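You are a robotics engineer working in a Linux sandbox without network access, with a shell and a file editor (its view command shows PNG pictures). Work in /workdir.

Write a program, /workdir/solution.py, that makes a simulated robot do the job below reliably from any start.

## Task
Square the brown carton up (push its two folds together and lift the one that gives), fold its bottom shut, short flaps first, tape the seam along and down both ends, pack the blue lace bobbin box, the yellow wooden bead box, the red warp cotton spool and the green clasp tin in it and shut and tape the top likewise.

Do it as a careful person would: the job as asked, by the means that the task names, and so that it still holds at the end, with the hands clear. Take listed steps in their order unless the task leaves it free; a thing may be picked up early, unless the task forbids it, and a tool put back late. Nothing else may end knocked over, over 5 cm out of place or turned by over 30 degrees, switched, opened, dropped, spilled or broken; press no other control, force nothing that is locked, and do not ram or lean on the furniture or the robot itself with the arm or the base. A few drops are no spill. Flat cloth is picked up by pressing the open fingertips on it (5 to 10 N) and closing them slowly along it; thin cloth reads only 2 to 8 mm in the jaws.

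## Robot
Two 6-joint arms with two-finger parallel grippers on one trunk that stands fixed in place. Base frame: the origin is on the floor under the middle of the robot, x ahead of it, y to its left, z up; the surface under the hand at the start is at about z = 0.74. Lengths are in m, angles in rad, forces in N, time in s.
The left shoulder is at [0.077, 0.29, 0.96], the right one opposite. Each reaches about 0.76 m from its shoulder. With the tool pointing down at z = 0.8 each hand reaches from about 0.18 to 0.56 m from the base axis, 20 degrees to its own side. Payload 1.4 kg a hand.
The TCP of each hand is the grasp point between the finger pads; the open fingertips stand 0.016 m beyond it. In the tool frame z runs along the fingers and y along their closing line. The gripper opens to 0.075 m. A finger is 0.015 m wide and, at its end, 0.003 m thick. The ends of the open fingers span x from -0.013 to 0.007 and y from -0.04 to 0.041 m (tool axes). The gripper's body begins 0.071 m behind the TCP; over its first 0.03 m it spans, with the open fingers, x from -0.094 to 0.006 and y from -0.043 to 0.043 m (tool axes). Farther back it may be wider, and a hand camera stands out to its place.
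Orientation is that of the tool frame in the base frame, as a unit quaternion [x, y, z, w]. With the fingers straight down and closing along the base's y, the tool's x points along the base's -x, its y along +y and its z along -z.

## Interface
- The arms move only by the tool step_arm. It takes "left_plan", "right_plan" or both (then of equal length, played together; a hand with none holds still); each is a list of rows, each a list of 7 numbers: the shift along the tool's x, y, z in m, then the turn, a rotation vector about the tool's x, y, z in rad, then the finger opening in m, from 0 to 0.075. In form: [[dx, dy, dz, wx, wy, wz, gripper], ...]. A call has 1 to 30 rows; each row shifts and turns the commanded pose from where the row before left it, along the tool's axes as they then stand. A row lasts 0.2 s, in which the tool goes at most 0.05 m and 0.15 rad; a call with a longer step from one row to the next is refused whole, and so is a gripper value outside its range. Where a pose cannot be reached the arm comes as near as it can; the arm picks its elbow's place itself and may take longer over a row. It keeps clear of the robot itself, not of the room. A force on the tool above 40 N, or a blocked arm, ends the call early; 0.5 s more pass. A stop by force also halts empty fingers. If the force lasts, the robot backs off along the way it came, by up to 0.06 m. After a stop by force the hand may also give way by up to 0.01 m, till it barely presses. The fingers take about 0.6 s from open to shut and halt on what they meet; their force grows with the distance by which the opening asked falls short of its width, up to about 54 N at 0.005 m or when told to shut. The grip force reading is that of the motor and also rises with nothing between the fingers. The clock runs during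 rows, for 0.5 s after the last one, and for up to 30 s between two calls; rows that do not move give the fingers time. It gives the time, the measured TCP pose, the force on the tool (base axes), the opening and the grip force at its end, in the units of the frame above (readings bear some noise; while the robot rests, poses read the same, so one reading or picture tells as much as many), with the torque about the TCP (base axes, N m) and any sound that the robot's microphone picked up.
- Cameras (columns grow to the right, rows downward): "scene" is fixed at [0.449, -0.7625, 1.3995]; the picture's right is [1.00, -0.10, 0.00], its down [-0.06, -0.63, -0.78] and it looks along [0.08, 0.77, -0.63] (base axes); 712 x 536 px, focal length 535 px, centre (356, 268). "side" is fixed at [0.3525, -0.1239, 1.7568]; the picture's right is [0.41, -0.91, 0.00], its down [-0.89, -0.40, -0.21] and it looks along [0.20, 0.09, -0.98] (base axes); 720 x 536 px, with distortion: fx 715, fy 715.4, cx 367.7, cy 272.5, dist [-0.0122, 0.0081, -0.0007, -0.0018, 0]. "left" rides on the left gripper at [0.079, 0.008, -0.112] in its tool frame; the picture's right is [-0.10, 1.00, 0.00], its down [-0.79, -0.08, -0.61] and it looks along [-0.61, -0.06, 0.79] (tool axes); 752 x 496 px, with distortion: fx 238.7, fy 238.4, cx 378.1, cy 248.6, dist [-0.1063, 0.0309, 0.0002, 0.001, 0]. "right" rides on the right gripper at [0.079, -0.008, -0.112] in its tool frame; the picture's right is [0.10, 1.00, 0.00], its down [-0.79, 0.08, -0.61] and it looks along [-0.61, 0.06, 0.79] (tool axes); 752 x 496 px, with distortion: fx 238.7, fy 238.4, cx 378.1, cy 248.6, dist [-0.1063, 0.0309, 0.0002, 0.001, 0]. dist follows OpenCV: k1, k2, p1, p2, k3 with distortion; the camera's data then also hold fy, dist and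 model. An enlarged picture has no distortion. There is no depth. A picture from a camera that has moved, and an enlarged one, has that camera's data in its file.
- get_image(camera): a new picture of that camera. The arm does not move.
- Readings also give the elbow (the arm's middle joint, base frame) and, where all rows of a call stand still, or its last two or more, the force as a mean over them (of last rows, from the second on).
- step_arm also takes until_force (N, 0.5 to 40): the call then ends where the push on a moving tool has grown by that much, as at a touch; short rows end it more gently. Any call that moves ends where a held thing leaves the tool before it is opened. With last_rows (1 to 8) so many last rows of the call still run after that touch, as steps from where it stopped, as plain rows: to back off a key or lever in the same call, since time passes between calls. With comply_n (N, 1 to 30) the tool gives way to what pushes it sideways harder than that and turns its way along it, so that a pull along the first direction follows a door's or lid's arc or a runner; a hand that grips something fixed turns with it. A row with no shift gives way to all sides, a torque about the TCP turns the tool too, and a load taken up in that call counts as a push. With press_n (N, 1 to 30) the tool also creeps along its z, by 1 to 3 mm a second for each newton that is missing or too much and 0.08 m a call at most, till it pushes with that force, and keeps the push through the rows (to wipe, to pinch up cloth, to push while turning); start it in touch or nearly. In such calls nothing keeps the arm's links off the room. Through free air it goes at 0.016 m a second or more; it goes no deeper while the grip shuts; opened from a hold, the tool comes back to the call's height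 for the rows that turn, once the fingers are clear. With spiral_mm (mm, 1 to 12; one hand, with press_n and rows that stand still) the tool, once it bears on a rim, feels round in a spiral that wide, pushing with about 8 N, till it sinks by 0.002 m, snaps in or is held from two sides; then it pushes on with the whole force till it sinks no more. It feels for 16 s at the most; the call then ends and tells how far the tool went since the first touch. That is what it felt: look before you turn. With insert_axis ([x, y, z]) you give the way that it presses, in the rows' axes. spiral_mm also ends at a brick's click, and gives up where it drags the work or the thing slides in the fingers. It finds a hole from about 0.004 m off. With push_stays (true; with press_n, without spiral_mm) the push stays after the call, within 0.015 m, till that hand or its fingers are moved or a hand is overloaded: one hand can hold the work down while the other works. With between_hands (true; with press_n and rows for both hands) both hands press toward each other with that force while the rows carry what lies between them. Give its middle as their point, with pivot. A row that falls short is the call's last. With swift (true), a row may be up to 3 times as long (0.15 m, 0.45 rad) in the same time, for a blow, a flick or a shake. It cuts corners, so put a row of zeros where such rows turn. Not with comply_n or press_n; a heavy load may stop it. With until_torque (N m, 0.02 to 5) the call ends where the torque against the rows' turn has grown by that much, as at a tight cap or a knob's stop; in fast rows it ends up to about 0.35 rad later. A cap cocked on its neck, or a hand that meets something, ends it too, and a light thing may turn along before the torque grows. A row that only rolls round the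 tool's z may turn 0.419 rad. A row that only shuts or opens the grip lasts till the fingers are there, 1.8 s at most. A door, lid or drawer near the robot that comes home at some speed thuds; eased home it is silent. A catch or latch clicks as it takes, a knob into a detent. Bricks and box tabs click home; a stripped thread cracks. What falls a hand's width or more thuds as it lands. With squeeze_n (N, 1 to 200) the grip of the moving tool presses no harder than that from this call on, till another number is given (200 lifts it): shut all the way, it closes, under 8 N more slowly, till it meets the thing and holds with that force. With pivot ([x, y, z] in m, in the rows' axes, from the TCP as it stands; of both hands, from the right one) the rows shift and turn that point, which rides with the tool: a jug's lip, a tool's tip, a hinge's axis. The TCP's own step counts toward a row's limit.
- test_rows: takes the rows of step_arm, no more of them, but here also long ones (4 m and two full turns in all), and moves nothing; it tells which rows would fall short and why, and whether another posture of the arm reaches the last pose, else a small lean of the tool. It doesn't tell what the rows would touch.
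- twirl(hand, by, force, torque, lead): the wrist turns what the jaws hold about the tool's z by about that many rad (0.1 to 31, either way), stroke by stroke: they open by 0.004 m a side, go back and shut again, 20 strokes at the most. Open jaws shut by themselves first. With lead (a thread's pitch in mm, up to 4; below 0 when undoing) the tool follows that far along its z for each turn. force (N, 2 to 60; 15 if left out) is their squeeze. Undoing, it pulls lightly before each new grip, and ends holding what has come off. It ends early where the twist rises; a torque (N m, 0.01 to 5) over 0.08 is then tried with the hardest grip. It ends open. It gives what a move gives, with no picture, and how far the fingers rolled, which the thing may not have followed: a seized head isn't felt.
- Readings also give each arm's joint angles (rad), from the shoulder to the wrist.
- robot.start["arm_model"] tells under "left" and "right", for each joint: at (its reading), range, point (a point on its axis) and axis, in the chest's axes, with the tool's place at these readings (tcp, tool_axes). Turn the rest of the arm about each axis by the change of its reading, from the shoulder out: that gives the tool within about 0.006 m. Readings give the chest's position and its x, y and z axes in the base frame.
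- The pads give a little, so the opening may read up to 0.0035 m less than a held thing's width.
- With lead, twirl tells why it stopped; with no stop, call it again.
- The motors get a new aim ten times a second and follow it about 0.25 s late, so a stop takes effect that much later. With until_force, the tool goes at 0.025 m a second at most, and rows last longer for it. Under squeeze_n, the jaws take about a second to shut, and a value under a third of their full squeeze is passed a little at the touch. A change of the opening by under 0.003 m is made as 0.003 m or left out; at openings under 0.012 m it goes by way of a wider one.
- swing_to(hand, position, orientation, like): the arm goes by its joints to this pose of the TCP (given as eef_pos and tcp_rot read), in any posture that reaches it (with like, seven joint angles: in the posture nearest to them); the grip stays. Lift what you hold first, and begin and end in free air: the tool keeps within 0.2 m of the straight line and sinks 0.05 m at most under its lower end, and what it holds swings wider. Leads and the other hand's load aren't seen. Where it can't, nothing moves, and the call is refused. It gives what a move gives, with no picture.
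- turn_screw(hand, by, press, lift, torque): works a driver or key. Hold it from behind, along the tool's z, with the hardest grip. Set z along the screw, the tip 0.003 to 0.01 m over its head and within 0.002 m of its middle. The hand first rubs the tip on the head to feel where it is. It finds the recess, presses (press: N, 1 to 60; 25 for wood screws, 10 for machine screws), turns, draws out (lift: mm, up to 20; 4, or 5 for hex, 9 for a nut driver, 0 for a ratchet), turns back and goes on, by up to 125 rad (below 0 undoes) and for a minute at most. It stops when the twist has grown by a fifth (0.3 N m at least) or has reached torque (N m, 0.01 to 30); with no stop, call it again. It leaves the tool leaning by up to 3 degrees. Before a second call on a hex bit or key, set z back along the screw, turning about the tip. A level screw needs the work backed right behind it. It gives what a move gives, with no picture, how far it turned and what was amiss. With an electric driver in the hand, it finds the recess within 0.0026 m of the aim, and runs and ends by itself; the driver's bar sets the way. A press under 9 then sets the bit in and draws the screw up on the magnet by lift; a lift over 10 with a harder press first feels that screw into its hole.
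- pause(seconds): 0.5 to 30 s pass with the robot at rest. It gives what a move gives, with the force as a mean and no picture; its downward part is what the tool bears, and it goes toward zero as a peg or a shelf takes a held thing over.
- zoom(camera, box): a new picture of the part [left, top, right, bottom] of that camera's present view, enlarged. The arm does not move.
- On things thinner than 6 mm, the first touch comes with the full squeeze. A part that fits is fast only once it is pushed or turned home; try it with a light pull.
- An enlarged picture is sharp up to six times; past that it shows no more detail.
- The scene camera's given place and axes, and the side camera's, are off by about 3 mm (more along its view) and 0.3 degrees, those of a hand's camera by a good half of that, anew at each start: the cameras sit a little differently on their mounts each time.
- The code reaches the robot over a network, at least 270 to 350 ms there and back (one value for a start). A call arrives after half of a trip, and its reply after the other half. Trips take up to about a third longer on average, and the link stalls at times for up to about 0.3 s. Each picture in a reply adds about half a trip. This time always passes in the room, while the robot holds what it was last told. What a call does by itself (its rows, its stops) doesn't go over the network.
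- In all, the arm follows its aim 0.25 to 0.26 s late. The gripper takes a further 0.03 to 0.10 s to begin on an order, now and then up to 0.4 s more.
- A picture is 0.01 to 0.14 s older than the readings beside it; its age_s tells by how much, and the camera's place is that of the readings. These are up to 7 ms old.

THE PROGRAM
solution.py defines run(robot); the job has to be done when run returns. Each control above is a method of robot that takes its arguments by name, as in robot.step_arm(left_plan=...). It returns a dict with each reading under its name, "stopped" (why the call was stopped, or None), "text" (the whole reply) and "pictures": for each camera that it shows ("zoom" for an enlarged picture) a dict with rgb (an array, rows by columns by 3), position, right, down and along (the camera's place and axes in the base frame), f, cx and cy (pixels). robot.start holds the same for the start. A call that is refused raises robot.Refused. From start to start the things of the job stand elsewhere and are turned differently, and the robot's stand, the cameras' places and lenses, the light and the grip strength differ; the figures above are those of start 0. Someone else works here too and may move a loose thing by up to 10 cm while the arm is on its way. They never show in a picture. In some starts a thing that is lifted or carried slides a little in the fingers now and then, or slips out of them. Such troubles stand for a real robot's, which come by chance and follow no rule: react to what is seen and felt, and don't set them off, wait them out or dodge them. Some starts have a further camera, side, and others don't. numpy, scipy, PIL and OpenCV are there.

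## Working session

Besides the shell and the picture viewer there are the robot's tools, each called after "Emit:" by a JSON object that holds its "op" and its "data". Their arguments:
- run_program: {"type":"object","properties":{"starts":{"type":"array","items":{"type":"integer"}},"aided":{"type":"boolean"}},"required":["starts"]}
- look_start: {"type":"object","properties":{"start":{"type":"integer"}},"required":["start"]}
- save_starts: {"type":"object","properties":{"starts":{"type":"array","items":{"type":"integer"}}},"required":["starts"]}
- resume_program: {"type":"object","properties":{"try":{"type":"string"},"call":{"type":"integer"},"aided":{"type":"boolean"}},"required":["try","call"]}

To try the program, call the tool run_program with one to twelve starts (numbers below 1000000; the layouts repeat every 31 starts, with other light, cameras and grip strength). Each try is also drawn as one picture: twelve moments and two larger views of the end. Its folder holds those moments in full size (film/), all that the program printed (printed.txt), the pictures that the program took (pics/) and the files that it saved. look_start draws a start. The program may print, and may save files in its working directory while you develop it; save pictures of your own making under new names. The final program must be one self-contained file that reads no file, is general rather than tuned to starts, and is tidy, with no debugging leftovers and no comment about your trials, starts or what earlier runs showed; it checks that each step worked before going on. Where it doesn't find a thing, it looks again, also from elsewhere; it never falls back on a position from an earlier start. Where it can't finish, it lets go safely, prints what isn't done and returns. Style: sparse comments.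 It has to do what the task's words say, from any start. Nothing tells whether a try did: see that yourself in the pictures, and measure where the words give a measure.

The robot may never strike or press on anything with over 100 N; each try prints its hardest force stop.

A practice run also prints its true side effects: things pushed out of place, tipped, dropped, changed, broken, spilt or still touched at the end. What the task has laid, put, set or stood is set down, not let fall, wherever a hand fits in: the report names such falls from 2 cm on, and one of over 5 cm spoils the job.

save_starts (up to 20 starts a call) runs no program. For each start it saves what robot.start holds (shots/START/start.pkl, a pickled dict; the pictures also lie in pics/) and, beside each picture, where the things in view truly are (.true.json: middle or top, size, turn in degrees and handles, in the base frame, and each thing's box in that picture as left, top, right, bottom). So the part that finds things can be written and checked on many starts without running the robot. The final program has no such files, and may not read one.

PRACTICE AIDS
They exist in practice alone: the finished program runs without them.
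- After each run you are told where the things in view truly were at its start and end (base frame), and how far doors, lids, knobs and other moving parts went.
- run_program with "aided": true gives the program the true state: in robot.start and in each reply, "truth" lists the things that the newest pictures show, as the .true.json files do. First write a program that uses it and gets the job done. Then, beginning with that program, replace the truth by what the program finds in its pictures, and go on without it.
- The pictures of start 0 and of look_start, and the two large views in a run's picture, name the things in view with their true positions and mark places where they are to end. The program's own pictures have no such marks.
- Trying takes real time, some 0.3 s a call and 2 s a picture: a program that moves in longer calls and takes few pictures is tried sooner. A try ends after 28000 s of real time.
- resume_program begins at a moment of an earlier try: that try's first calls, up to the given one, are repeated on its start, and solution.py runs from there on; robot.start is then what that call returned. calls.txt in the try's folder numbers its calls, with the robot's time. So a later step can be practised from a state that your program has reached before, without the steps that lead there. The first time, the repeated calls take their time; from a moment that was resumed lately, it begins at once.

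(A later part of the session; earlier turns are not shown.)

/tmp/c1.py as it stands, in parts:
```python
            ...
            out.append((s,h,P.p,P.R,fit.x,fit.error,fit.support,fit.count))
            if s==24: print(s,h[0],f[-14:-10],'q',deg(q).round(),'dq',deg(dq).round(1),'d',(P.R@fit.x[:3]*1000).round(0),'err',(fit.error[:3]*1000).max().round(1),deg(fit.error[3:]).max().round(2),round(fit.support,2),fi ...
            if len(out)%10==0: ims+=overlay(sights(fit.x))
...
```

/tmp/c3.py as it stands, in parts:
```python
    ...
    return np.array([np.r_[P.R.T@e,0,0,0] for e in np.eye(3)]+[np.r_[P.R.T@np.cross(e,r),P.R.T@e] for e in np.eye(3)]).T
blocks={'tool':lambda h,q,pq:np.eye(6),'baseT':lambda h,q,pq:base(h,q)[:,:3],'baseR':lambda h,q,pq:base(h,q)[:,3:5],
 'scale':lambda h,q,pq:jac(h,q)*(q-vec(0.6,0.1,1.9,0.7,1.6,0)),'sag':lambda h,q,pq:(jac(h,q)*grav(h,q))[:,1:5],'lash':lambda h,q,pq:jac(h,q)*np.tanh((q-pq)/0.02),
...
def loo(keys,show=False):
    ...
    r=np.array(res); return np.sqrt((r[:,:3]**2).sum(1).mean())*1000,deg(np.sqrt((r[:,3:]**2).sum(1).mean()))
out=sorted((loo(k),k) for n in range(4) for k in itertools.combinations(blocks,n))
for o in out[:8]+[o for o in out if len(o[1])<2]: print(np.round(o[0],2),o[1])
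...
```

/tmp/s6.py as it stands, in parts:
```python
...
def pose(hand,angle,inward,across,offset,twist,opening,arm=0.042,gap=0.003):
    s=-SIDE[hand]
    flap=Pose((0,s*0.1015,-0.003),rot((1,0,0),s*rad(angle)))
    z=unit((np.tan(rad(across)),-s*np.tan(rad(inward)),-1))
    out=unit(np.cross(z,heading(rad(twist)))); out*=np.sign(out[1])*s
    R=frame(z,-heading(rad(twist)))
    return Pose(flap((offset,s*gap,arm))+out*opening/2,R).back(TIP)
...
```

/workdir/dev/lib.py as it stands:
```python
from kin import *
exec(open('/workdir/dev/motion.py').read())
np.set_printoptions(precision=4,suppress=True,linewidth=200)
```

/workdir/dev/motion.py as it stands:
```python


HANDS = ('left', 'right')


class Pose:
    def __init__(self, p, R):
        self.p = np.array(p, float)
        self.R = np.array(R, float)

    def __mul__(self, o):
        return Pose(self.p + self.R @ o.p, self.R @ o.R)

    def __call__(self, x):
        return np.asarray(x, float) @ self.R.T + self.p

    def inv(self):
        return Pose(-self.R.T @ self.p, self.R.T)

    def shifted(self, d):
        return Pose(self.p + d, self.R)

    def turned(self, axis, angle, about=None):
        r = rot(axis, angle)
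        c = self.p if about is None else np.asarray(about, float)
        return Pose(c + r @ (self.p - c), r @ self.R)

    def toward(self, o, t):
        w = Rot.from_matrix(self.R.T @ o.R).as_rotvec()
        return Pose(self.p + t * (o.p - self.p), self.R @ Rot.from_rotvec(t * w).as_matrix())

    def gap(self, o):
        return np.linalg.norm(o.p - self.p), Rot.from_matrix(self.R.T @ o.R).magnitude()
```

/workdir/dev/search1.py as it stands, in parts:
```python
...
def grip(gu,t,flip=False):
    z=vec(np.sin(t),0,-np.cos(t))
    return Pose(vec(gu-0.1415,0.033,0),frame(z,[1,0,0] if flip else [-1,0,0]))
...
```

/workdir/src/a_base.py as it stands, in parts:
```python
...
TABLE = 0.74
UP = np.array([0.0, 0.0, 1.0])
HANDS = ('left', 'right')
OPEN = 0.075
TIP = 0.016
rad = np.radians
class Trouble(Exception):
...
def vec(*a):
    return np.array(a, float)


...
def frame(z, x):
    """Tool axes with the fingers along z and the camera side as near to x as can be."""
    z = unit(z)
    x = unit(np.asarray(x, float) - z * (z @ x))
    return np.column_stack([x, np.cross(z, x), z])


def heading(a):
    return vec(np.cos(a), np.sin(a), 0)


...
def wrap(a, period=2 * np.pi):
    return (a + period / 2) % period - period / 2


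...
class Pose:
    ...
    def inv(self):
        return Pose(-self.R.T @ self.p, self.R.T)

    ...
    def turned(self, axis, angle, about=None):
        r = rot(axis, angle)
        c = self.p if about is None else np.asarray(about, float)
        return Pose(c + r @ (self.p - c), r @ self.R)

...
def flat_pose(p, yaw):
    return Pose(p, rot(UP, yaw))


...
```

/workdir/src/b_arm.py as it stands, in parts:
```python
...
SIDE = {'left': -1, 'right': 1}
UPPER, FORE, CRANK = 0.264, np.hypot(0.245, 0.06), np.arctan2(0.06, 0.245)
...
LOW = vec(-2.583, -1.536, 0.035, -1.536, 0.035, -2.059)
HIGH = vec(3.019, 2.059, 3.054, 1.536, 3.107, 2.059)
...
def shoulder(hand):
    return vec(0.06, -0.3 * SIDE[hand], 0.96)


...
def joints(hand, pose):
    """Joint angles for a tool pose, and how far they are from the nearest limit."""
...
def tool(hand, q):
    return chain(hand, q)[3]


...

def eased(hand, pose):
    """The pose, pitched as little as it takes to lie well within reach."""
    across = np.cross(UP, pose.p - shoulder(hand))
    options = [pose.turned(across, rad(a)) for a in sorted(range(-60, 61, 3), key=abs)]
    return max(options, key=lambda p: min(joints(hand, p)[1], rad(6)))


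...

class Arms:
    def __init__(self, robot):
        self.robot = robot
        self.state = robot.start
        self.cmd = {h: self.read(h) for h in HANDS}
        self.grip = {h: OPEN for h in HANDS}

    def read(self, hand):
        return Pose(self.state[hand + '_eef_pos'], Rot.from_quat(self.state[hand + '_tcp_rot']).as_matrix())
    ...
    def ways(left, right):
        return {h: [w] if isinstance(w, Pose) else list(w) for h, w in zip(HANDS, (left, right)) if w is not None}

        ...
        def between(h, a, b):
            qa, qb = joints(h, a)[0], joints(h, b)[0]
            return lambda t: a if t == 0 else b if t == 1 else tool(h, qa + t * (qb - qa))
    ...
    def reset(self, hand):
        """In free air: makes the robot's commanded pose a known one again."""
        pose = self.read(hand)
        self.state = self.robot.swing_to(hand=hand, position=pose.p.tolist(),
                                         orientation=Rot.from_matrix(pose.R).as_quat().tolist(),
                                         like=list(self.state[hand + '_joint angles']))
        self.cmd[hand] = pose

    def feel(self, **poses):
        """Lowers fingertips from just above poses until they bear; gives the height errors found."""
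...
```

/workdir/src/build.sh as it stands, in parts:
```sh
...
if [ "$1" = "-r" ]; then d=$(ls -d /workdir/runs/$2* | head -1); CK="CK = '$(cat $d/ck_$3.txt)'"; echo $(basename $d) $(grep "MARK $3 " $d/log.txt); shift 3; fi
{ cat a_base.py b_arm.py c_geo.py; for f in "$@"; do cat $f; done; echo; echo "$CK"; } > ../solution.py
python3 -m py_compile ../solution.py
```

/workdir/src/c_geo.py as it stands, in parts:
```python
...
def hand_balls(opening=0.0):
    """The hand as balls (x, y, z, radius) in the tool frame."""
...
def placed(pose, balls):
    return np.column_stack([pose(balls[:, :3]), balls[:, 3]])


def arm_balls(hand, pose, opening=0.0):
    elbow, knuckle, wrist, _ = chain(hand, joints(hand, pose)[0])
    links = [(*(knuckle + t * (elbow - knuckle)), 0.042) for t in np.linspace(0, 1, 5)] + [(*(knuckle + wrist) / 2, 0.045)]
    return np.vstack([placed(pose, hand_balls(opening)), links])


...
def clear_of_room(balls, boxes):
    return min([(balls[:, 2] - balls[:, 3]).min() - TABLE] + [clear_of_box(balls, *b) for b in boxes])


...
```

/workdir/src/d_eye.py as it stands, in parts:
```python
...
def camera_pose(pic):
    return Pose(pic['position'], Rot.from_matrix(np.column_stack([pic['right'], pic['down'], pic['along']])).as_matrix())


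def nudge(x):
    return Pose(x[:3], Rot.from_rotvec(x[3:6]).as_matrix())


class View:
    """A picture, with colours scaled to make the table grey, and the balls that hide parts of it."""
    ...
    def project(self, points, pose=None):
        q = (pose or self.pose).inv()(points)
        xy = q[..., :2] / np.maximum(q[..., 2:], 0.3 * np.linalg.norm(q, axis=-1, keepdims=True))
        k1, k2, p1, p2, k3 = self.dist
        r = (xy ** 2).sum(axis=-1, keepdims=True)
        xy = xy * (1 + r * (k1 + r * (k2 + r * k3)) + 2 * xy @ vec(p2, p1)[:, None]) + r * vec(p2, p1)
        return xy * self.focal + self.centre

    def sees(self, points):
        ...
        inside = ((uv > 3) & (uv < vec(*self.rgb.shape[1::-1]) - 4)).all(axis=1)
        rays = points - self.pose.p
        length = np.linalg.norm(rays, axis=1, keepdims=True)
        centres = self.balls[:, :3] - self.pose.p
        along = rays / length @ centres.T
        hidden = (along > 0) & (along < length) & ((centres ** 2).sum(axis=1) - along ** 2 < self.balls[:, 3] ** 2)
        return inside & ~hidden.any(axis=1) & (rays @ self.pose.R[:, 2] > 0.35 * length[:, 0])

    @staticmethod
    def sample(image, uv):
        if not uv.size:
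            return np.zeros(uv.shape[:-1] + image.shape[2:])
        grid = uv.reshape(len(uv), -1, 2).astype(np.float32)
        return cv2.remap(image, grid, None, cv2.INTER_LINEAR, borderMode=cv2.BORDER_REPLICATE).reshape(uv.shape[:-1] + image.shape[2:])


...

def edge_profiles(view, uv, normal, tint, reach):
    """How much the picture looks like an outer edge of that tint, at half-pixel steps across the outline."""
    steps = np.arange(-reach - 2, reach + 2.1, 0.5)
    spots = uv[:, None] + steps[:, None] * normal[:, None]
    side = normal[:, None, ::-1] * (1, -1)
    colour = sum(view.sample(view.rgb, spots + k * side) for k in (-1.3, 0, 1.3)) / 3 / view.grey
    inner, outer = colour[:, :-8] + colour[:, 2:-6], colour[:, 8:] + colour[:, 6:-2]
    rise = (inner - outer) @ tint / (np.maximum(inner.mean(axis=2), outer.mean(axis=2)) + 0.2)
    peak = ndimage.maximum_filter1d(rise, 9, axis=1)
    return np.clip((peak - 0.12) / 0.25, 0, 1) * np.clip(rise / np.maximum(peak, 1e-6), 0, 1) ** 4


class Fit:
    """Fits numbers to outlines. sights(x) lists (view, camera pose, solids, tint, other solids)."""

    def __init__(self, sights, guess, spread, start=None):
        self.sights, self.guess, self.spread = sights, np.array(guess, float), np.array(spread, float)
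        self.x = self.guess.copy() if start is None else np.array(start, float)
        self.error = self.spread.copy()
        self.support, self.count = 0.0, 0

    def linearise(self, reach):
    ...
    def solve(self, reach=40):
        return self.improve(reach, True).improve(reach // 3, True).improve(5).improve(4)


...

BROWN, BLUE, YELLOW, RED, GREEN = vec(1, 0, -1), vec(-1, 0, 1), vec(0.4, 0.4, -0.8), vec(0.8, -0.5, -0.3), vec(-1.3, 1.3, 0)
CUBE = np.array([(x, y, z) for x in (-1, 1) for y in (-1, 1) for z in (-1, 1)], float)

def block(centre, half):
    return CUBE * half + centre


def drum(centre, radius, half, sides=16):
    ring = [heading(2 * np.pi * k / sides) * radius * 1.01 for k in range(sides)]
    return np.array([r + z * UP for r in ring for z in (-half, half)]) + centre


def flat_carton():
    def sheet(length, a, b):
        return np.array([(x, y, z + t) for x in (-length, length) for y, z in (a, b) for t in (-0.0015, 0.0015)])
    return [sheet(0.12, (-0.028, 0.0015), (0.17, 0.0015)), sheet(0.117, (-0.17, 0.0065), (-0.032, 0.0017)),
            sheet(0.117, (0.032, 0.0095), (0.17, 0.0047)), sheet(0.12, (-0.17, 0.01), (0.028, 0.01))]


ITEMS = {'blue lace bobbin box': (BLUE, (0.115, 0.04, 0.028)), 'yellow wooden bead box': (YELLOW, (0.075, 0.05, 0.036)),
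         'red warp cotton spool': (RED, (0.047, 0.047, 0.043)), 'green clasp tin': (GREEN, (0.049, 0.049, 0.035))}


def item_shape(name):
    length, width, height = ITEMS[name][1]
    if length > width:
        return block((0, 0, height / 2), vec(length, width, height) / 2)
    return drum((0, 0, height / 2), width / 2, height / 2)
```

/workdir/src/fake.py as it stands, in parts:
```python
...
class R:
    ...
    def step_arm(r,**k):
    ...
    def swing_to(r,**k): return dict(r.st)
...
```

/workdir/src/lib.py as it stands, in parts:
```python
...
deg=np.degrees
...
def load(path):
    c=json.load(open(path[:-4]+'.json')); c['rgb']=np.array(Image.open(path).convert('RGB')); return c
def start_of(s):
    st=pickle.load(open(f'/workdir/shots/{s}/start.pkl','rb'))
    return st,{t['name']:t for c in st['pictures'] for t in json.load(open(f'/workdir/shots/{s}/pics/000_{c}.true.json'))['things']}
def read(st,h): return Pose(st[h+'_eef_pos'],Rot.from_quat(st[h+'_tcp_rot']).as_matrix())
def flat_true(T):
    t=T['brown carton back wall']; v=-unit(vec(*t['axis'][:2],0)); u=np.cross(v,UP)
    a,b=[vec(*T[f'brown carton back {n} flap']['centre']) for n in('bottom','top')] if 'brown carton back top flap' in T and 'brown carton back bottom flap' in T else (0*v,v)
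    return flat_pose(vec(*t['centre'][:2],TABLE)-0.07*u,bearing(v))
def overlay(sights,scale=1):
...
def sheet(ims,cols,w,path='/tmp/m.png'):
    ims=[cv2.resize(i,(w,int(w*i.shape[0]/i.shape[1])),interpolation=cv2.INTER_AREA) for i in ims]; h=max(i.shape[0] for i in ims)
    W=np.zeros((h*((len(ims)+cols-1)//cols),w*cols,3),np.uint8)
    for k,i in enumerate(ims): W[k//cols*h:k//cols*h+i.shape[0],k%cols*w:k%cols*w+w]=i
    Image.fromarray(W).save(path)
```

View /tmp/m.png

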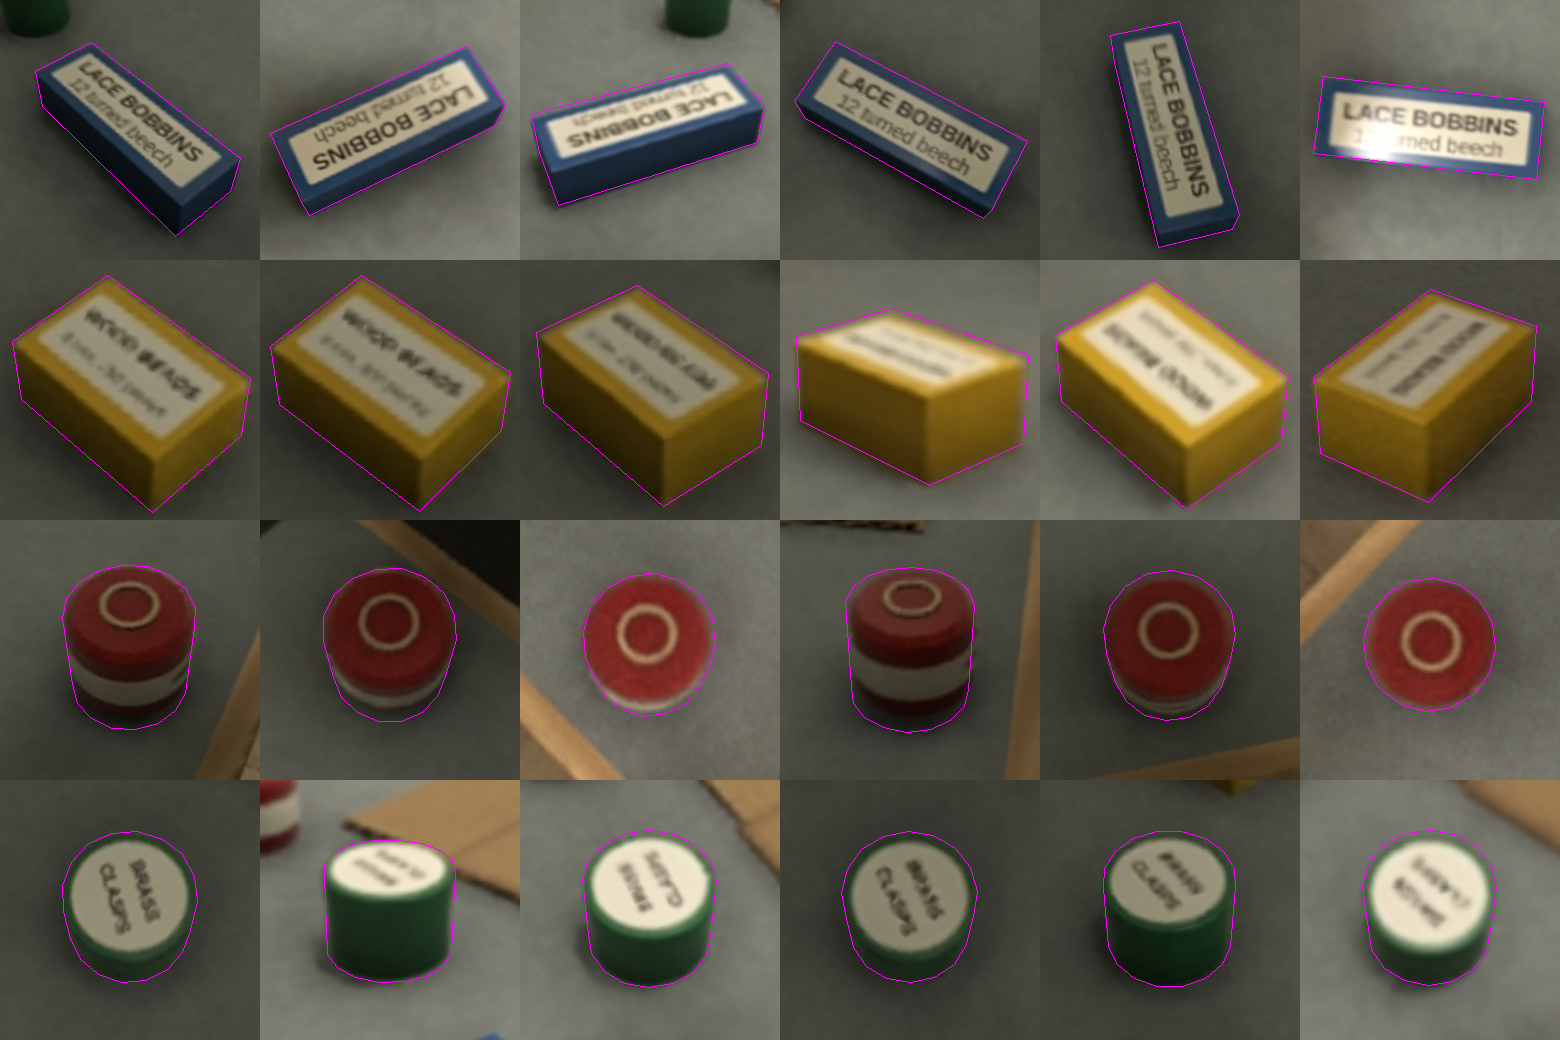

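```bash
cd /workdir/src; python3 - <<'E'
s=open('d_eye.py').read()
s=s.replace('''def drum(centre, radius, half, sides=16):
    ring = [heading(2 * np.pi * k / sides) * radius * 1.01 for k in range(sides)]
    return np.array([r + z * UP for r in ring for z in (-half, half)]) + centre
''','''def drum(centre, radius, half, bevel=0.0, sides=14):
    rings = [(radius, half - bevel)] + [(radius - bevel, half)] * (bevel > 0)
    return np.array([heading(2 * np.pi * k / sides) * r * 1.012 + s * z * UP for k in range(sides) for r, z in rings for s in (-1, 1)]) + centre
''').replace("return drum((0, 0, height / 2), width / 2, height / 2)","return drum((0, 0, height / 2), width / 2 - 0.0005, height / 2, 0.004 if 'spool' in name else 0.0)")
open('d_eye.py','w').write(s)
E
cat > /tmp/c6.py <<'E'
import sys
var=sys.argv[1]
src=open('/tmp/c1.py').read().replace("if s==24: print","if 0: print")
pre=''
if 't' in var: pre+="_f=flat_carton\nflat_carton=lambda:[p+(0,0,0.0008) for p in _f()[2:]]\n"
if 'g' in var or 'c' in var: pre+='''
def edge_profiles(view, uv, normal, tint, reach):
    steps = np.arange(-reach - 2, reach + 2.1, 0.5)
    spots = uv[:, None] + steps[:, None] * normal[:, None]
    side = normal[:, None, ::-1] * (1, -1)
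    colour = sum(view.sample(view.rgb, spots + k * side) for k in (-1.3, 0, 1.3)) / 3 / view.grey
    inner, outer = colour[:, :-8] + colour[:, 2:-6], colour[:, 8:] + colour[:, 6:-2]
    hue=lambda c:c@tint/(c.mean(axis=2)+0.15)
    gate=ndimage.maximum_filter1d(hue(inner)-hue(outer),7,axis=1)
    d=colour[:,2:-6]+colour[:,3:-5]-colour[:,5:-3]-colour[:,6:-2]
    rise=%s
    peak = ndimage.maximum_filter1d(rise, 7, axis=1)
    return np.clip((gate - 0.15) / 0.25, 0, 1) * np.clip(rise / np.maximum(peak, 1e-6), 0, 1) ** 4
'''%("np.linalg.norm(d,axis=2)" if 'g' in var else "d@tint")
exec(src.replace("out=[];",pre+"out=[];"))
print(var,np.mean([o[6] for o in out]))
exec(open('/tmp/c3.py').read().split('out=sorted')[0].replace("blocks={","blocks={'toolT':lambda h,q,pq:np.eye(6)[:,:3]*0.2,"))
print(var,sum(map(len,data)),[np.round(loo(k),2) for k in (('toolT','baseT'),('toolT','baseT','sag'),('toolT','baseT','gsign'),('toolT','baseT','lash'),('toolT','baseT','scale'))])
E
for v in g c tg tc t n; do python3 /tmp/c6.py $v; done
```

```text
g 0.7382734464376898
g 89 [array([3.72, 0.73]), array([3.58, 0.69]), array([3.63, 0.69]), array([3.86, 0.71]), array([3.64, 0.71])]
c 0.7382734464376898
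c 89 [array([3.72, 0.73]), array([3.58, 0.69]), array([3.63, 0.69]), array([3.86, 0.71]), array([3.64, 0.71])]
tg 0.6327190448255218
tg 86 [array([4.45, 0.74]), array([4.29, 0.73]), array([4.34, 0.73]), array([4.55, 0.75]), array([4.43, 0.76])]
tc 0.6327190448255218
tc 86 [array([4.45, 0.74]), array([4.29, 0.73]), array([4.34, 0.73]), array([4.55, 0.75]), array([4.43, 0.76])]
t 0.6327190448255218
t 86 [array([4.45, 0.74]), array([4.29, 0.73]), array([4.34, 0.73]), array([4.55, 0.75]), array([4.43, 0.76])]
n 0.7382734464376898
n 89 [array([3.72, 0.73]), array([3.58, 0.69]), array([3.63, 0.69]), array([3.86, 0.71]), array([3.64, 0.71])]
```

```bash
cd /tmp; python3 - <<'E'
s=open('/tmp/c6.py').read()
s=s.replace("** 4\n'''%","** 4\nimport lib; lib.edge_profiles=edge_profiles\n'''%")
open('/tmp/c6.py','w').write(s)
E
for v in g c; do python3 /tmp/c6.py $v; done
```

```text
g 0.7312016814955463
g 87 [array([3.4 , 0.59]), array([3.21, 0.58]), array([3.29, 0.57]), array([3.44, 0.6 ]), array([3.28, 0.6 ])]
c 0.7341065120149853
c 89 [array([3.4 , 0.64]), array([3.22, 0.62]), array([3.29, 0.61]), array([3.49, 0.64]), array([3.26, 0.63])]
```

```bash
cd /workdir/src; python3 - <<'E'
s=open('d_eye.py').read()
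a=s.index("    inner, outer = colour[:, :-8]"); b=s.index("class Fit")
s=s[:a]+'''    hue = (colour[:, 2:] + colour[:, :-2]) @ tint / ((colour[:, 2:] + colour[:, :-2]).mean(axis=2) + 0.15)
    gate = ndimage.maximum_filter1d(hue[:, :-6] - hue[:, 6:], 7, axis=1)
    rise = np.linalg.norm(colour[:, 2:-6] + colour[:, 3:-5] - colour[:, 5:-3] - colour[:, 6:-2], axis=2)
    return np.clip((gate - 0.15) / 0.25, 0, 1) * (rise / (ndimage.maximum_filter1d(rise, 7, axis=1) + 1e-6)) ** 4


'''+s[b:]
open('d_eye.py','w').write(s)
E
python3 /tmp/c6.py n; cat > /tmp/c7.py <<'E'
import sys; sys.path.insert(0,'/workdir/src')
from lib import *
D=pickle.load(open('/tmp/cal.pkl','rb')); k=0; V=[]
for s in (24,6,13):
    st,T=start_of(s)
    g={24:(0.414,-0.486,10),6:(0.464,-0.436,10),13:(0.528,-0.422,-8)}[s]
    G=flat_pose((*g[:2],0.769),rad(g[2]))*flat_pose((0.1415,-0.0505,0),0)
    for h in HANDS:
        mount=read(st,h).inv()*camera_pose(st['pictures'][h])
        for f in sorted(glob.glob(f'/workdir/runs/042_start{s}/pics/*_{h}.png')):
            d=D[k]; k+=1; C=Pose(d[2],d[3])*nudge(d[4])*mount
            v=View(load(f),C,placed(Pose(d[2],d[3]),hand_balls(0.075))[:-4]+(0,0,0,0.008))
            if h=='right' and d[5][:3].max()<0.003 and v.sees(G([(-0.1,0.06,0),(-0.25,0.03,0)])).all(): V.append((v,G))
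def shapes(x):
    hb=block((x[5],x[6],x[7]),(x[8],x[9],x[10])); hb[:,1]+=(hb[:,0]-x[5])*x[11]
    return drum((x[0],x[1],x[2]),x[3],x[4],sides=20),hb
def sights(x):
    o=[]
    for v,G in V:
        r,hd=[G(p) for p in shapes(x)]
        o+=[(v,v.pose,[r],BROWN,[hd]),(v,v.pose,[hd],RED,[r])]
    return o
fit=Fit(sights,[-0.1045,0.059,0,0.054,0.024,-0.23,0.033,0,0.065,0.011,0.017,0],[0.004]*11+[0.05]).solve(12)
print(len(V),fit.x,fit.support)
ims=[]
for (v,G),im in zip(V,overlay(sights(fit.x),2)):
    c=(v.project(G([(-0.15,0.04,0)]))[0]*2).astype(int); x,y=np.clip(c[0]-200,0,1104),np.clip(c[1]-200,0,592); ims.append(im[y:y+400,x:x+400])
sheet(ims[::2][:8],4,400)
E
python3 /tmp/c7.py
```

```text
n 0.731169403879949
n 87 [array([3.4, 0.6]), array([3.21, 0.58]), array([3.29, 0.57]), array([3.44, 0.6 ]), array([3.29, 0.6 ])]
10 [-0.1051  0.0577 -0.0005  0.0525  0.0266 -0.2301  0.0334  0.0024  0.0646  0.0089  0.0149 -0.0012] 0.8607752942386334
```

View /tmp/m.png

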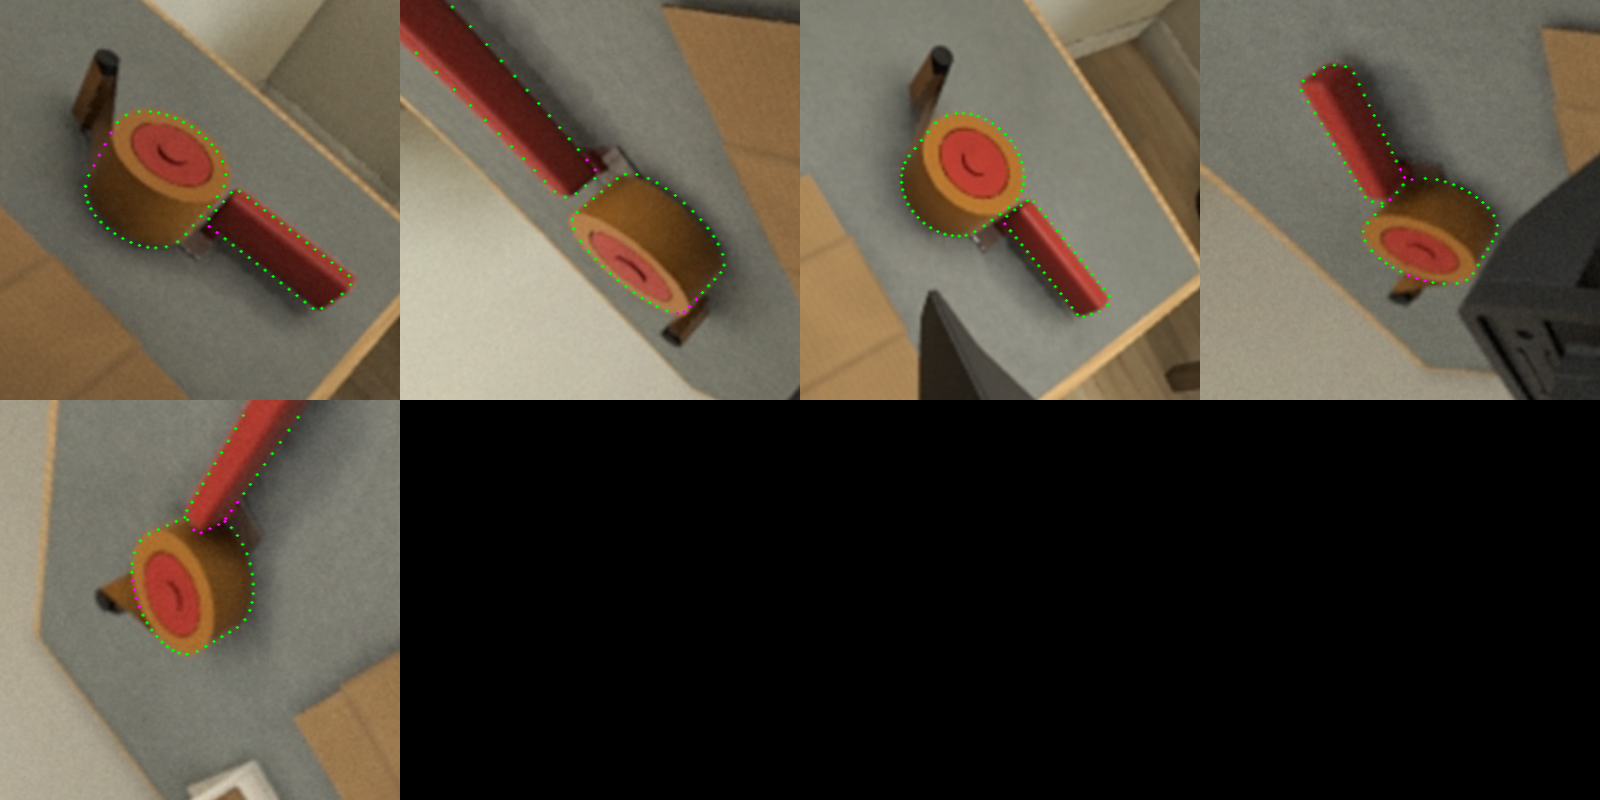

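```bash
cat > /tmp/c8.py <<'E'
import sys; sys.path.insert(0,'/workdir/src')
from lib import *
R={}
for s in range(31):
    st,T=start_of(s)
    balls=np.vstack([arm_balls(h,read(st,h),0.075) for h in HANDS])+(0,0,0,0.03)
    for c in ('scene','side'):
        if c not in st['pictures']: continue
        pic=st['pictures'][c]; v=View(pic,camera_pose(pic),balls)
        sh={n[:4]:flat_pose((*T[n]['centre'][:2],TABLE),rad(T[n]['yaw']))(item_shape(n)*(0.85,0.85,0.9)) for n in ITEMS if n in T}
        if 'brown carton back wall' in T: sh['flat']=flat_true(T)(block((0,0,0.008),(0.1,0.15,0.001)))
        if 'red tape gun' in T:
            t=T['red tape gun']; G=flat_pose(t['centre'],rad(t['yaw']))*flat_pose((0.1415,-0.0505,0),0)
            sh['handle']=G(block((-0.23,0.033,0.002),(0.06,0.006,0.01))); sh['hub']=G(drum((-0.105,0.058,0.026),0.03,0.001))
            sh['tape']=G(np.array([(-0.105,0.058,0.025)+0.046*heading(a) for a in np.arange(0,6.2,0.1)]))
        for n,p in sh.items():
            if not v.sees(p).all(): continue
            if n!='tape':
                w=np.random.dirichlet(np.ones(len(p))*0.15,400); p=w@p
            col=v.sample(v.rgb,v.project(p))/v.grey; m=col.mean(1,keepdims=True); ch=(col-m)/(m+0.08)
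            ch=ch[np.linalg.norm(ch,axis=1)>0.3]
            if len(ch)>20: R.setdefault(n,[]).append(np.r_[np.median(ch,0),np.median(m)])
        R.setdefault('grey',[]).append(np.r_[v.grey,0])
for n,r in R.items():
    r=np.array(r); a=deg(np.arctan2((r[:,1]-r[:,2])*0.866,r[:,0]-(r[:,1]+r[:,2])/2)); sat=np.linalg.norm(r[:,:3],axis=1)
    print(n,len(r),np.median(r,0).round(2),'hue',np.percentile(a,[0,10,50,90,100]).round(),'sat',np.percentile(sat,[0,10,50,90,100]).round(2))
print(np.percentile(np.array(R['grey']),[0,10,50,90,100],axis=0))
E
python3 /tmp/c8.py
```

```text
blue 27 [-0.29 -0.06  0.34  1.  ] hue [-143. -143. -141. -140. -139.] sat [0.35 0.38 0.46 0.49 0.49]
yell 38 [ 0.45  0.14 -0.6   1.33] hue [41. 42. 43. 44. 45.] sat [0.51 0.65 0.76 0.82 0.9 ]
red  38 [ 0.71 -0.31 -0.39  0.57] hue [ 2.  2.  4.  6. 12.] sat [0.6  0.83 0.87 0.93 0.96]
gree 17 [-0.26  0.35 -0.1   0.47] hue [119. 132. 135. 138. 142.] sat [0.33 0.41 0.45 0.48 0.49]
flat 27 [ 0.26 -0.   -0.26  1.  ] hue [29. 29. 30. 31. 32.] sat [0.35 0.36 0.37 0.38 0.39]
grey 62 [108.07 106.37  96.3    0.  ] hue [ 38.  46.  60. 108. 139.] sat [137.11 147.99 177.14 210.19 226.58]
handle 4 [ 0.64 -0.3  -0.34  0.78] hue [1. 1. 2. 4. 4.] sat [0.64 0.67 0.78 0.91 0.94]
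hub 6 [ 0.72 -0.33 -0.39  0.86] hue [-3. -1.  2.  4.  4.] sat [0.44 0.57 0.89 0.93 0.96]
tape 4 [ 0.52 -0.01 -0.51  0.88] hue [25. 26. 29. 30. 31.] sat [0.53 0.59 0.72 0.74 0.75]
[[ 82.3242  82.4741  67.332    0.    ]
 [ 88.3556  88.6734  77.5864   0.    ]
 [108.0703 106.3711  96.3018   0.    ]
 [124.9102 126.7786 118.7162   0.    ]
 [134.4941 134.3438 126.5547   0.    ]]
```

```bash
cd /workdir/src; python3 - <<'E'
s=open('b_arm.py').read()
a=s.index('class Arms:'); b=s.index('    @staticmethod')
s=s[:a]+'''def actual(hand, pose, fault):
    """Where a hand truly is, given its reading and its faults: joint zeros, shoulder shift and tool shift."""
    true = tool(hand, joints(hand, pose)[0] + fault[:6])
    return Pose(true(fault[9:]) + fault[6:9], true.R)


def nominal(hand, pose, fault):
    q = joints(hand, Pose(pose(-fault[9:]) - fault[6:9], pose.R))[0] - fault[:6]
    return tool(hand, np.clip(q, np.maximum(LOW + 0.025, vec(-9, -9, CRANK + 0.2, -9, -9, -9)), HIGH - 0.025))


class Arms:
    """Moves the hands by true poses."""

    def __init__(self, robot):
        self.robot = robot
        self.state = robot.start
        self.fault = {h: np.zeros(12) for h in HANDS}
        self.sent = {h: self.reading(h) for h in HANDS}
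        self.cmd = dict(self.sent)
        self.grip = {h: OPEN for h in HANDS}
        self.astray = set()

    def reading(self, hand):
        return Pose(self.state[hand + '_eef_pos'], Rot.from_quat(self.state[hand + '_tcp_rot']).as_matrix())

    def read(self, hand):
        return actual(hand, self.reading(hand), self.fault[hand])

    def force(self, hand):
        return np.array(self.state[hand + '_ft_force'])

    def opening(self, hand):
        return self.state[hand + '_opening']

    def correct(self, hand, fault):
        self.fault[hand] = fault
        self.cmd[hand] = actual(hand, self.sent[hand], fault)

    def send(self, track, **options):
        plans = {}
        for h, poses in track.items():
            steps = [a.inv() * b for a, b in zip([self.sent[h]] + poses, poses)]
            plans[h + '_plan'] = [[*map(float, s.p), *map(float, Rot.from_matrix(s.R).as_rotvec()), float(self.grip[h])]
                                  for s in steps]
            self.sent[h] = poses[-1]
        self.state = self.robot.step_arm(**plans, **options)
        stopped = self.state['stopped']
        for h in HANDS:
            if stopped or h + ' hand out of reach' in self.state['text']:
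                self.sent[h] = self.reading(h)
                self.astray.add(h)
            self.cmd[h] = actual(h, self.sent[h], self.fault[h])
        return stopped

    def follow(self, ways, between, step, turn, grip, rest, **options):
        self.grip.update(grip or {})
        for h in grip or {}:
            ways.setdefault(h, [self.cmd[h]])
        track, last = {h: [self.sent[h]] for h in ways}, dict(self.cmd)
        for k in range(max(map(len, ways.values()))):
            goals = {h: within_reach(h, w[min(k, len(w) - 1)]) for h, w in ways.items()}
            legs = {h: between(h, last[h], goals[h]) for h in ways}
            n = 1
            while True:
                rows = {h: track[h][-1:] + [nominal(h, leg(i / n), self.fault[h]) for i in range(1, n + 1)] for h, leg in legs.items()}
                worst = max(max(d / step, a / turn) for r in rows.values() for d, a in map(Pose.gap, r, r[1:]))
                if worst <= 1.0001:
                    break
                if n > 150:
                    raise Trouble('no smooth way for an arm')
                n = max(n + 1, int(n * worst))
            last = goals
            for h in ways:
                track[h] += rows[h][1:]
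        track = {h: t[1:] + t[-1:] * rest for h, t in track.items()}
        for i in range(0, max(map(len, track.values())), 30):
            stopped = self.send({h: t[i:i + 30] for h, t in track.items()}, **options)
            if stopped:
                return stopped
        return None

'''+s[b:]
s=s.replace('''def eased(hand, pose):
    """The pose, pitched as little as it takes to lie well within reach."""
    across = np.cross(UP, pose.p - shoulder(hand))
    options = [pose.turned(across, rad(a)) for a in sorted(range(-60, 61, 3), key=abs)]
    return max(options, key=lambda p: min(joints(hand, p)[1], rad(6)))
''','''def eased(hand, pose, room=rad(8)):
    """The pose, pitched about the fingertips as little as it takes to lie well within reach."""
    across = np.cross(UP, pose.p - shoulder(hand))
    options = [pose.turned(across, rad(a), pose((0, 0, TIP))) for a in sorted(range(-60, 61, 2), key=abs)]
    return max(options, key=lambda p: min(joints(hand, p)[1], room))


def within_reach(hand, pose):
    return pose if joints(hand, pose)[1] > rad(1) else eased(hand, pose, rad(2))
''')
s=s.replace('''        pose = self.read(hand)
        self.state = self.robot.swing_to(''','''        pose = self.reading(hand)
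        self.state = self.robot.swing_to(''').replace('''        self.cmd[hand] = pose

    def feel''','''        self.sent[hand] = pose
        self.correct(hand, self.fault[hand])
        self.astray.discard(hand)

    def feel''')
open('b_arm.py','w').write(s)

s=open('d_eye.py').read()
s=s.replace("BROWN, BLUE, YELLOW, RED, GREEN = vec(1, 0, -1), vec(-1, 0, 1), vec(0.4, 0.4, -0.8), vec(0.8, -0.5, -0.3), vec(-1.3, 1.3, 0)\n",
'''class Paint:
    """A range of hues (degrees) and saturations, against the table's grey."""

    def __init__(self, hue, width, least, most=9):
        self.hue, self.width, self.least, self.most = rad(hue), rad(width), least, most
        self.tint = 1.15 * np.cos(self.hue - rad([0, 120, 240]))

    def covers(self, colours):
        mean = colours.mean(axis=-1, keepdims=True)
        chroma = (colours - mean) / (mean + 0.08)
        hue = np.arctan2(chroma @ (0, 0.866, -0.866), chroma @ (1, -0.5, -0.5))
        depth = np.linalg.norm(chroma, axis=-1)
        return (np.abs(wrap(hue - self.hue)) < self.width) & (depth > self.least) & (depth < self.most)


BROWN, TAPE, YELLOW = Paint(30, 10, 0.2, 0.52), Paint(28, 8, 0.52), Paint(45, 9, 0.45)
RED, GREEN, BLUE = Paint(2, 13, 0.45), Paint(135, 35, 0.2), Paint(-141, 25, 0.2)
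''')
s=s.replace("def edge_profiles(view, uv, normal, tint, reach):","def edge_profiles(view, uv, normal, paint, reach):").replace("@ tint /","@ paint.tint /").replace("outer edge of that tint","outer edge of that paint").replace("solids, tint, other solids","solids, paint, other solids")
a=s.index('ITEMS = {')
s=s[:a]+'''ITEMS = {'blue lace bobbin box': (BLUE, (0.115, 0.04, 0.028)), 'yellow wooden bead box': (YELLOW, (0.075, 0.05, 0.036)),
         'red warp cotton spool': (RED, (0.047, 0.047, 0.043)), 'green clasp tin': (GREEN, (0.049, 0.049, 0.035))}
GUN_MIDDLE = flat_pose((0.1415, -0.0505, 0.029), 0)


def item_shape(name):
    length, width, height = ITEMS[name][1]
    if length > width:
        return block((0, 0, height / 2), vec(length, width, height) / 2)
    return drum((0, 0, height / 2), width / 2 - 0.0005, height / 2, 0.004 if 'spool' in name else 0.0)


def gun_parts():
    """Roll and handle; the origin is the roller's middle, x runs from the handle to it."""
    roll = drum((-0.105, 0.058, -0.0005), 0.0525, 0.0262, sides=20)
    handle = block((-0.23, 0.0334, 0.002), (0.0646, 0.009, 0.015))
    return [([roll], TAPE, [handle]), ([handle], RED, [roll])]


def moved(pose, parts):
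    return [([pose(s) for s in solids], paint, [pose(s) for s in others]) for solids, paint, others in parts]


SHAPES = {'carton': [(flat_carton(), BROWN, [])], 'gun': moved(GUN_MIDDLE, gun_parts()),
          **{name: [([item_shape(name)], paint, [])] for name, (paint, _) in ITEMS.items()}}
'''
open('d_eye.py','w').write(s)
E
cat > /tmp/s7.py <<'E'
import sys; sys.path.insert(0,'/workdir/src')
from lib import *
st,T=start_of(24); rng=np.random.default_rng(0)
mount={h:read(st,h).inv()*camera_pose(st['pictures'][h]) for h in HANDS}
room=[(flat_pose((-0.03,0,0.8),0),(0.2,0.43,0.05)),(flat_pose((0.8,-0.1,0.9),0),(0.25,0.8,0.2)),(flat_pose((0.5,0,0.74),0),(0.5,0.8,0.07)),(flat_pose((0.7,-0.55,0.9),rad(-45)),(0.2,0.4,0.15))]
def M(h,P):
    b=actual(h,P,np.zeros(12)).inv(); o=[]
    for e in np.eye(12)*1e-5:
        d=b*actual(h,P,e); o.append(np.r_[d.p,Rot.from_matrix(d.R).as_rotvec()]/1e-5)
    return np.array(o).T
sig=vec(0.008,0.015,0.02,0.035,0.025,0.04,*[0.008]*3,*[0.004]*3)
out={}
for h in HANDS:
    work=[];cand=[]
    while len(work)<60:
        P=Pose(rng.uniform((0.3,-0.3 if h=='right' else -0.12,0.76),(0.55,0 if h=='right' else 0.2,1.0)),frame((*rng.uniform(-1.2,1.2,2),-1),heading(rng.uniform(0,6.3))))
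        if joints(h,P)[1]>0.1: work.append(M(h,P)*vec(1,1,1,0.12,0.12,0.12)[:,None])
    Wm=sum(w.T@w for w in work)/60
    tg=np.array([(x,y,TABLE) for x in (0.33,0.56) for y in ((-0.3,0.0) if h=='right' else (-0.28,0.2))])
    while len(cand)<250:
        P=Pose(rng.uniform((0.25,-0.38 if h=='right' else -0.02,0.88),(0.5,-0.12 if h=='right' else 0.25,1.08)),frame((*rng.uniform(-1.4,1.4,2),-1),heading(rng.uniform(0,6.3))))
        C=P*mount[h]; q=C.inv()(tg)
        if q[:,2].min()<0.1: continue
        u=q[:,:2]/q[:,2:]
        if np.abs(u[:,0]).max()>1.45 or u[:,1].min()<-0.95 or u[:,1].max()>0.2 or u[:,1].mean()>-0.25 or C.p[2]<0.97: continue
        if joints(h,P)[1]<rad(12): continue
        b=arm_balls(h,P,0.075)
        if clear_of_room(b,room)<0.04 or (SIDE[h]*(b[:,1]+0.06)+b[:,3]).max()>-0.0: continue
        m=M(h,P)/vec(*[0.003]*3,*[0.008]*3)[:,None]; cand.append((P,m.T@m))
    H=np.diag(1/sig**2); ch=[]
    for k in range(6):
        P,m=min(cand,key=lambda c:np.trace(np.linalg.solve(H+c[1],Wm))); H=H+m; ch.append(joints(h,P)[0]); cand=[c for c in cand if np.abs(joints(h,c[0])[0]-ch[-1]).max()>0.35]
    print(h,np.sqrt(np.trace(np.linalg.solve(H,Wm)))*1000)
    import itertools
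    q0=joints(h,read(st,h))[0]
    ch=min(itertools.permutations(ch),key=lambda c:sum(np.abs(a-b).max() for a,b in zip((q0,)+c,c+(q0,))))
    for q in ch: print(tuple(int(v) for v in deg(q).round()),tool(h,q).p.round(2))
E
sed -i 's/(SIDE\[h\]\*(b\[:,1\]+0.06)+b\[:,3\]).max()>-0.0/(SIDE[h]*(b[:,1]+0.06)+b[:,3]).max()>-0.02/' /tmp/s7.py; time python3 /tmp/s7.py
```

```text
left 3.607888549744461
(26, 8, 94, 62, 86, -51) [0.38 0.17 0.99]
(-1, 10, 109, 44, 54, -87) [0.43 0.24 0.93]
(81, 9, 134, 36, 145, -93) [0.26 0.07 0.93]
(75, -1, 140, 13, 136, -83) [0.28 0.06 0.94]
(-8, -23, 147, 44, 40, 87) [0.26 0.17 0.97]
(37, 27, 86, 54, 90, 40) [0.37 0.03 0.91]
right 3.729429901683442
(18, 10, 100, 59, 94, -33) [ 0.38 -0.23  0.95]
(7, 5, 124, 33, 77, -85) [ 0.4  -0.26  0.88]
(62, -29, 147, 58, 139, -102) [ 0.27 -0.23  0.98]
(40, -7, 114, 61, 130, 14) [ 0.31 -0.22  1.  ]
(-15, 31, 88, 76, 52, 93) [ 0.44 -0.26  0.94]
(-30, -2, 151, 8, 39, 96) [ 0.35 -0.29  0.91]
real	0m5.851s
user	0m5.839s
sys	0m0.105s
```

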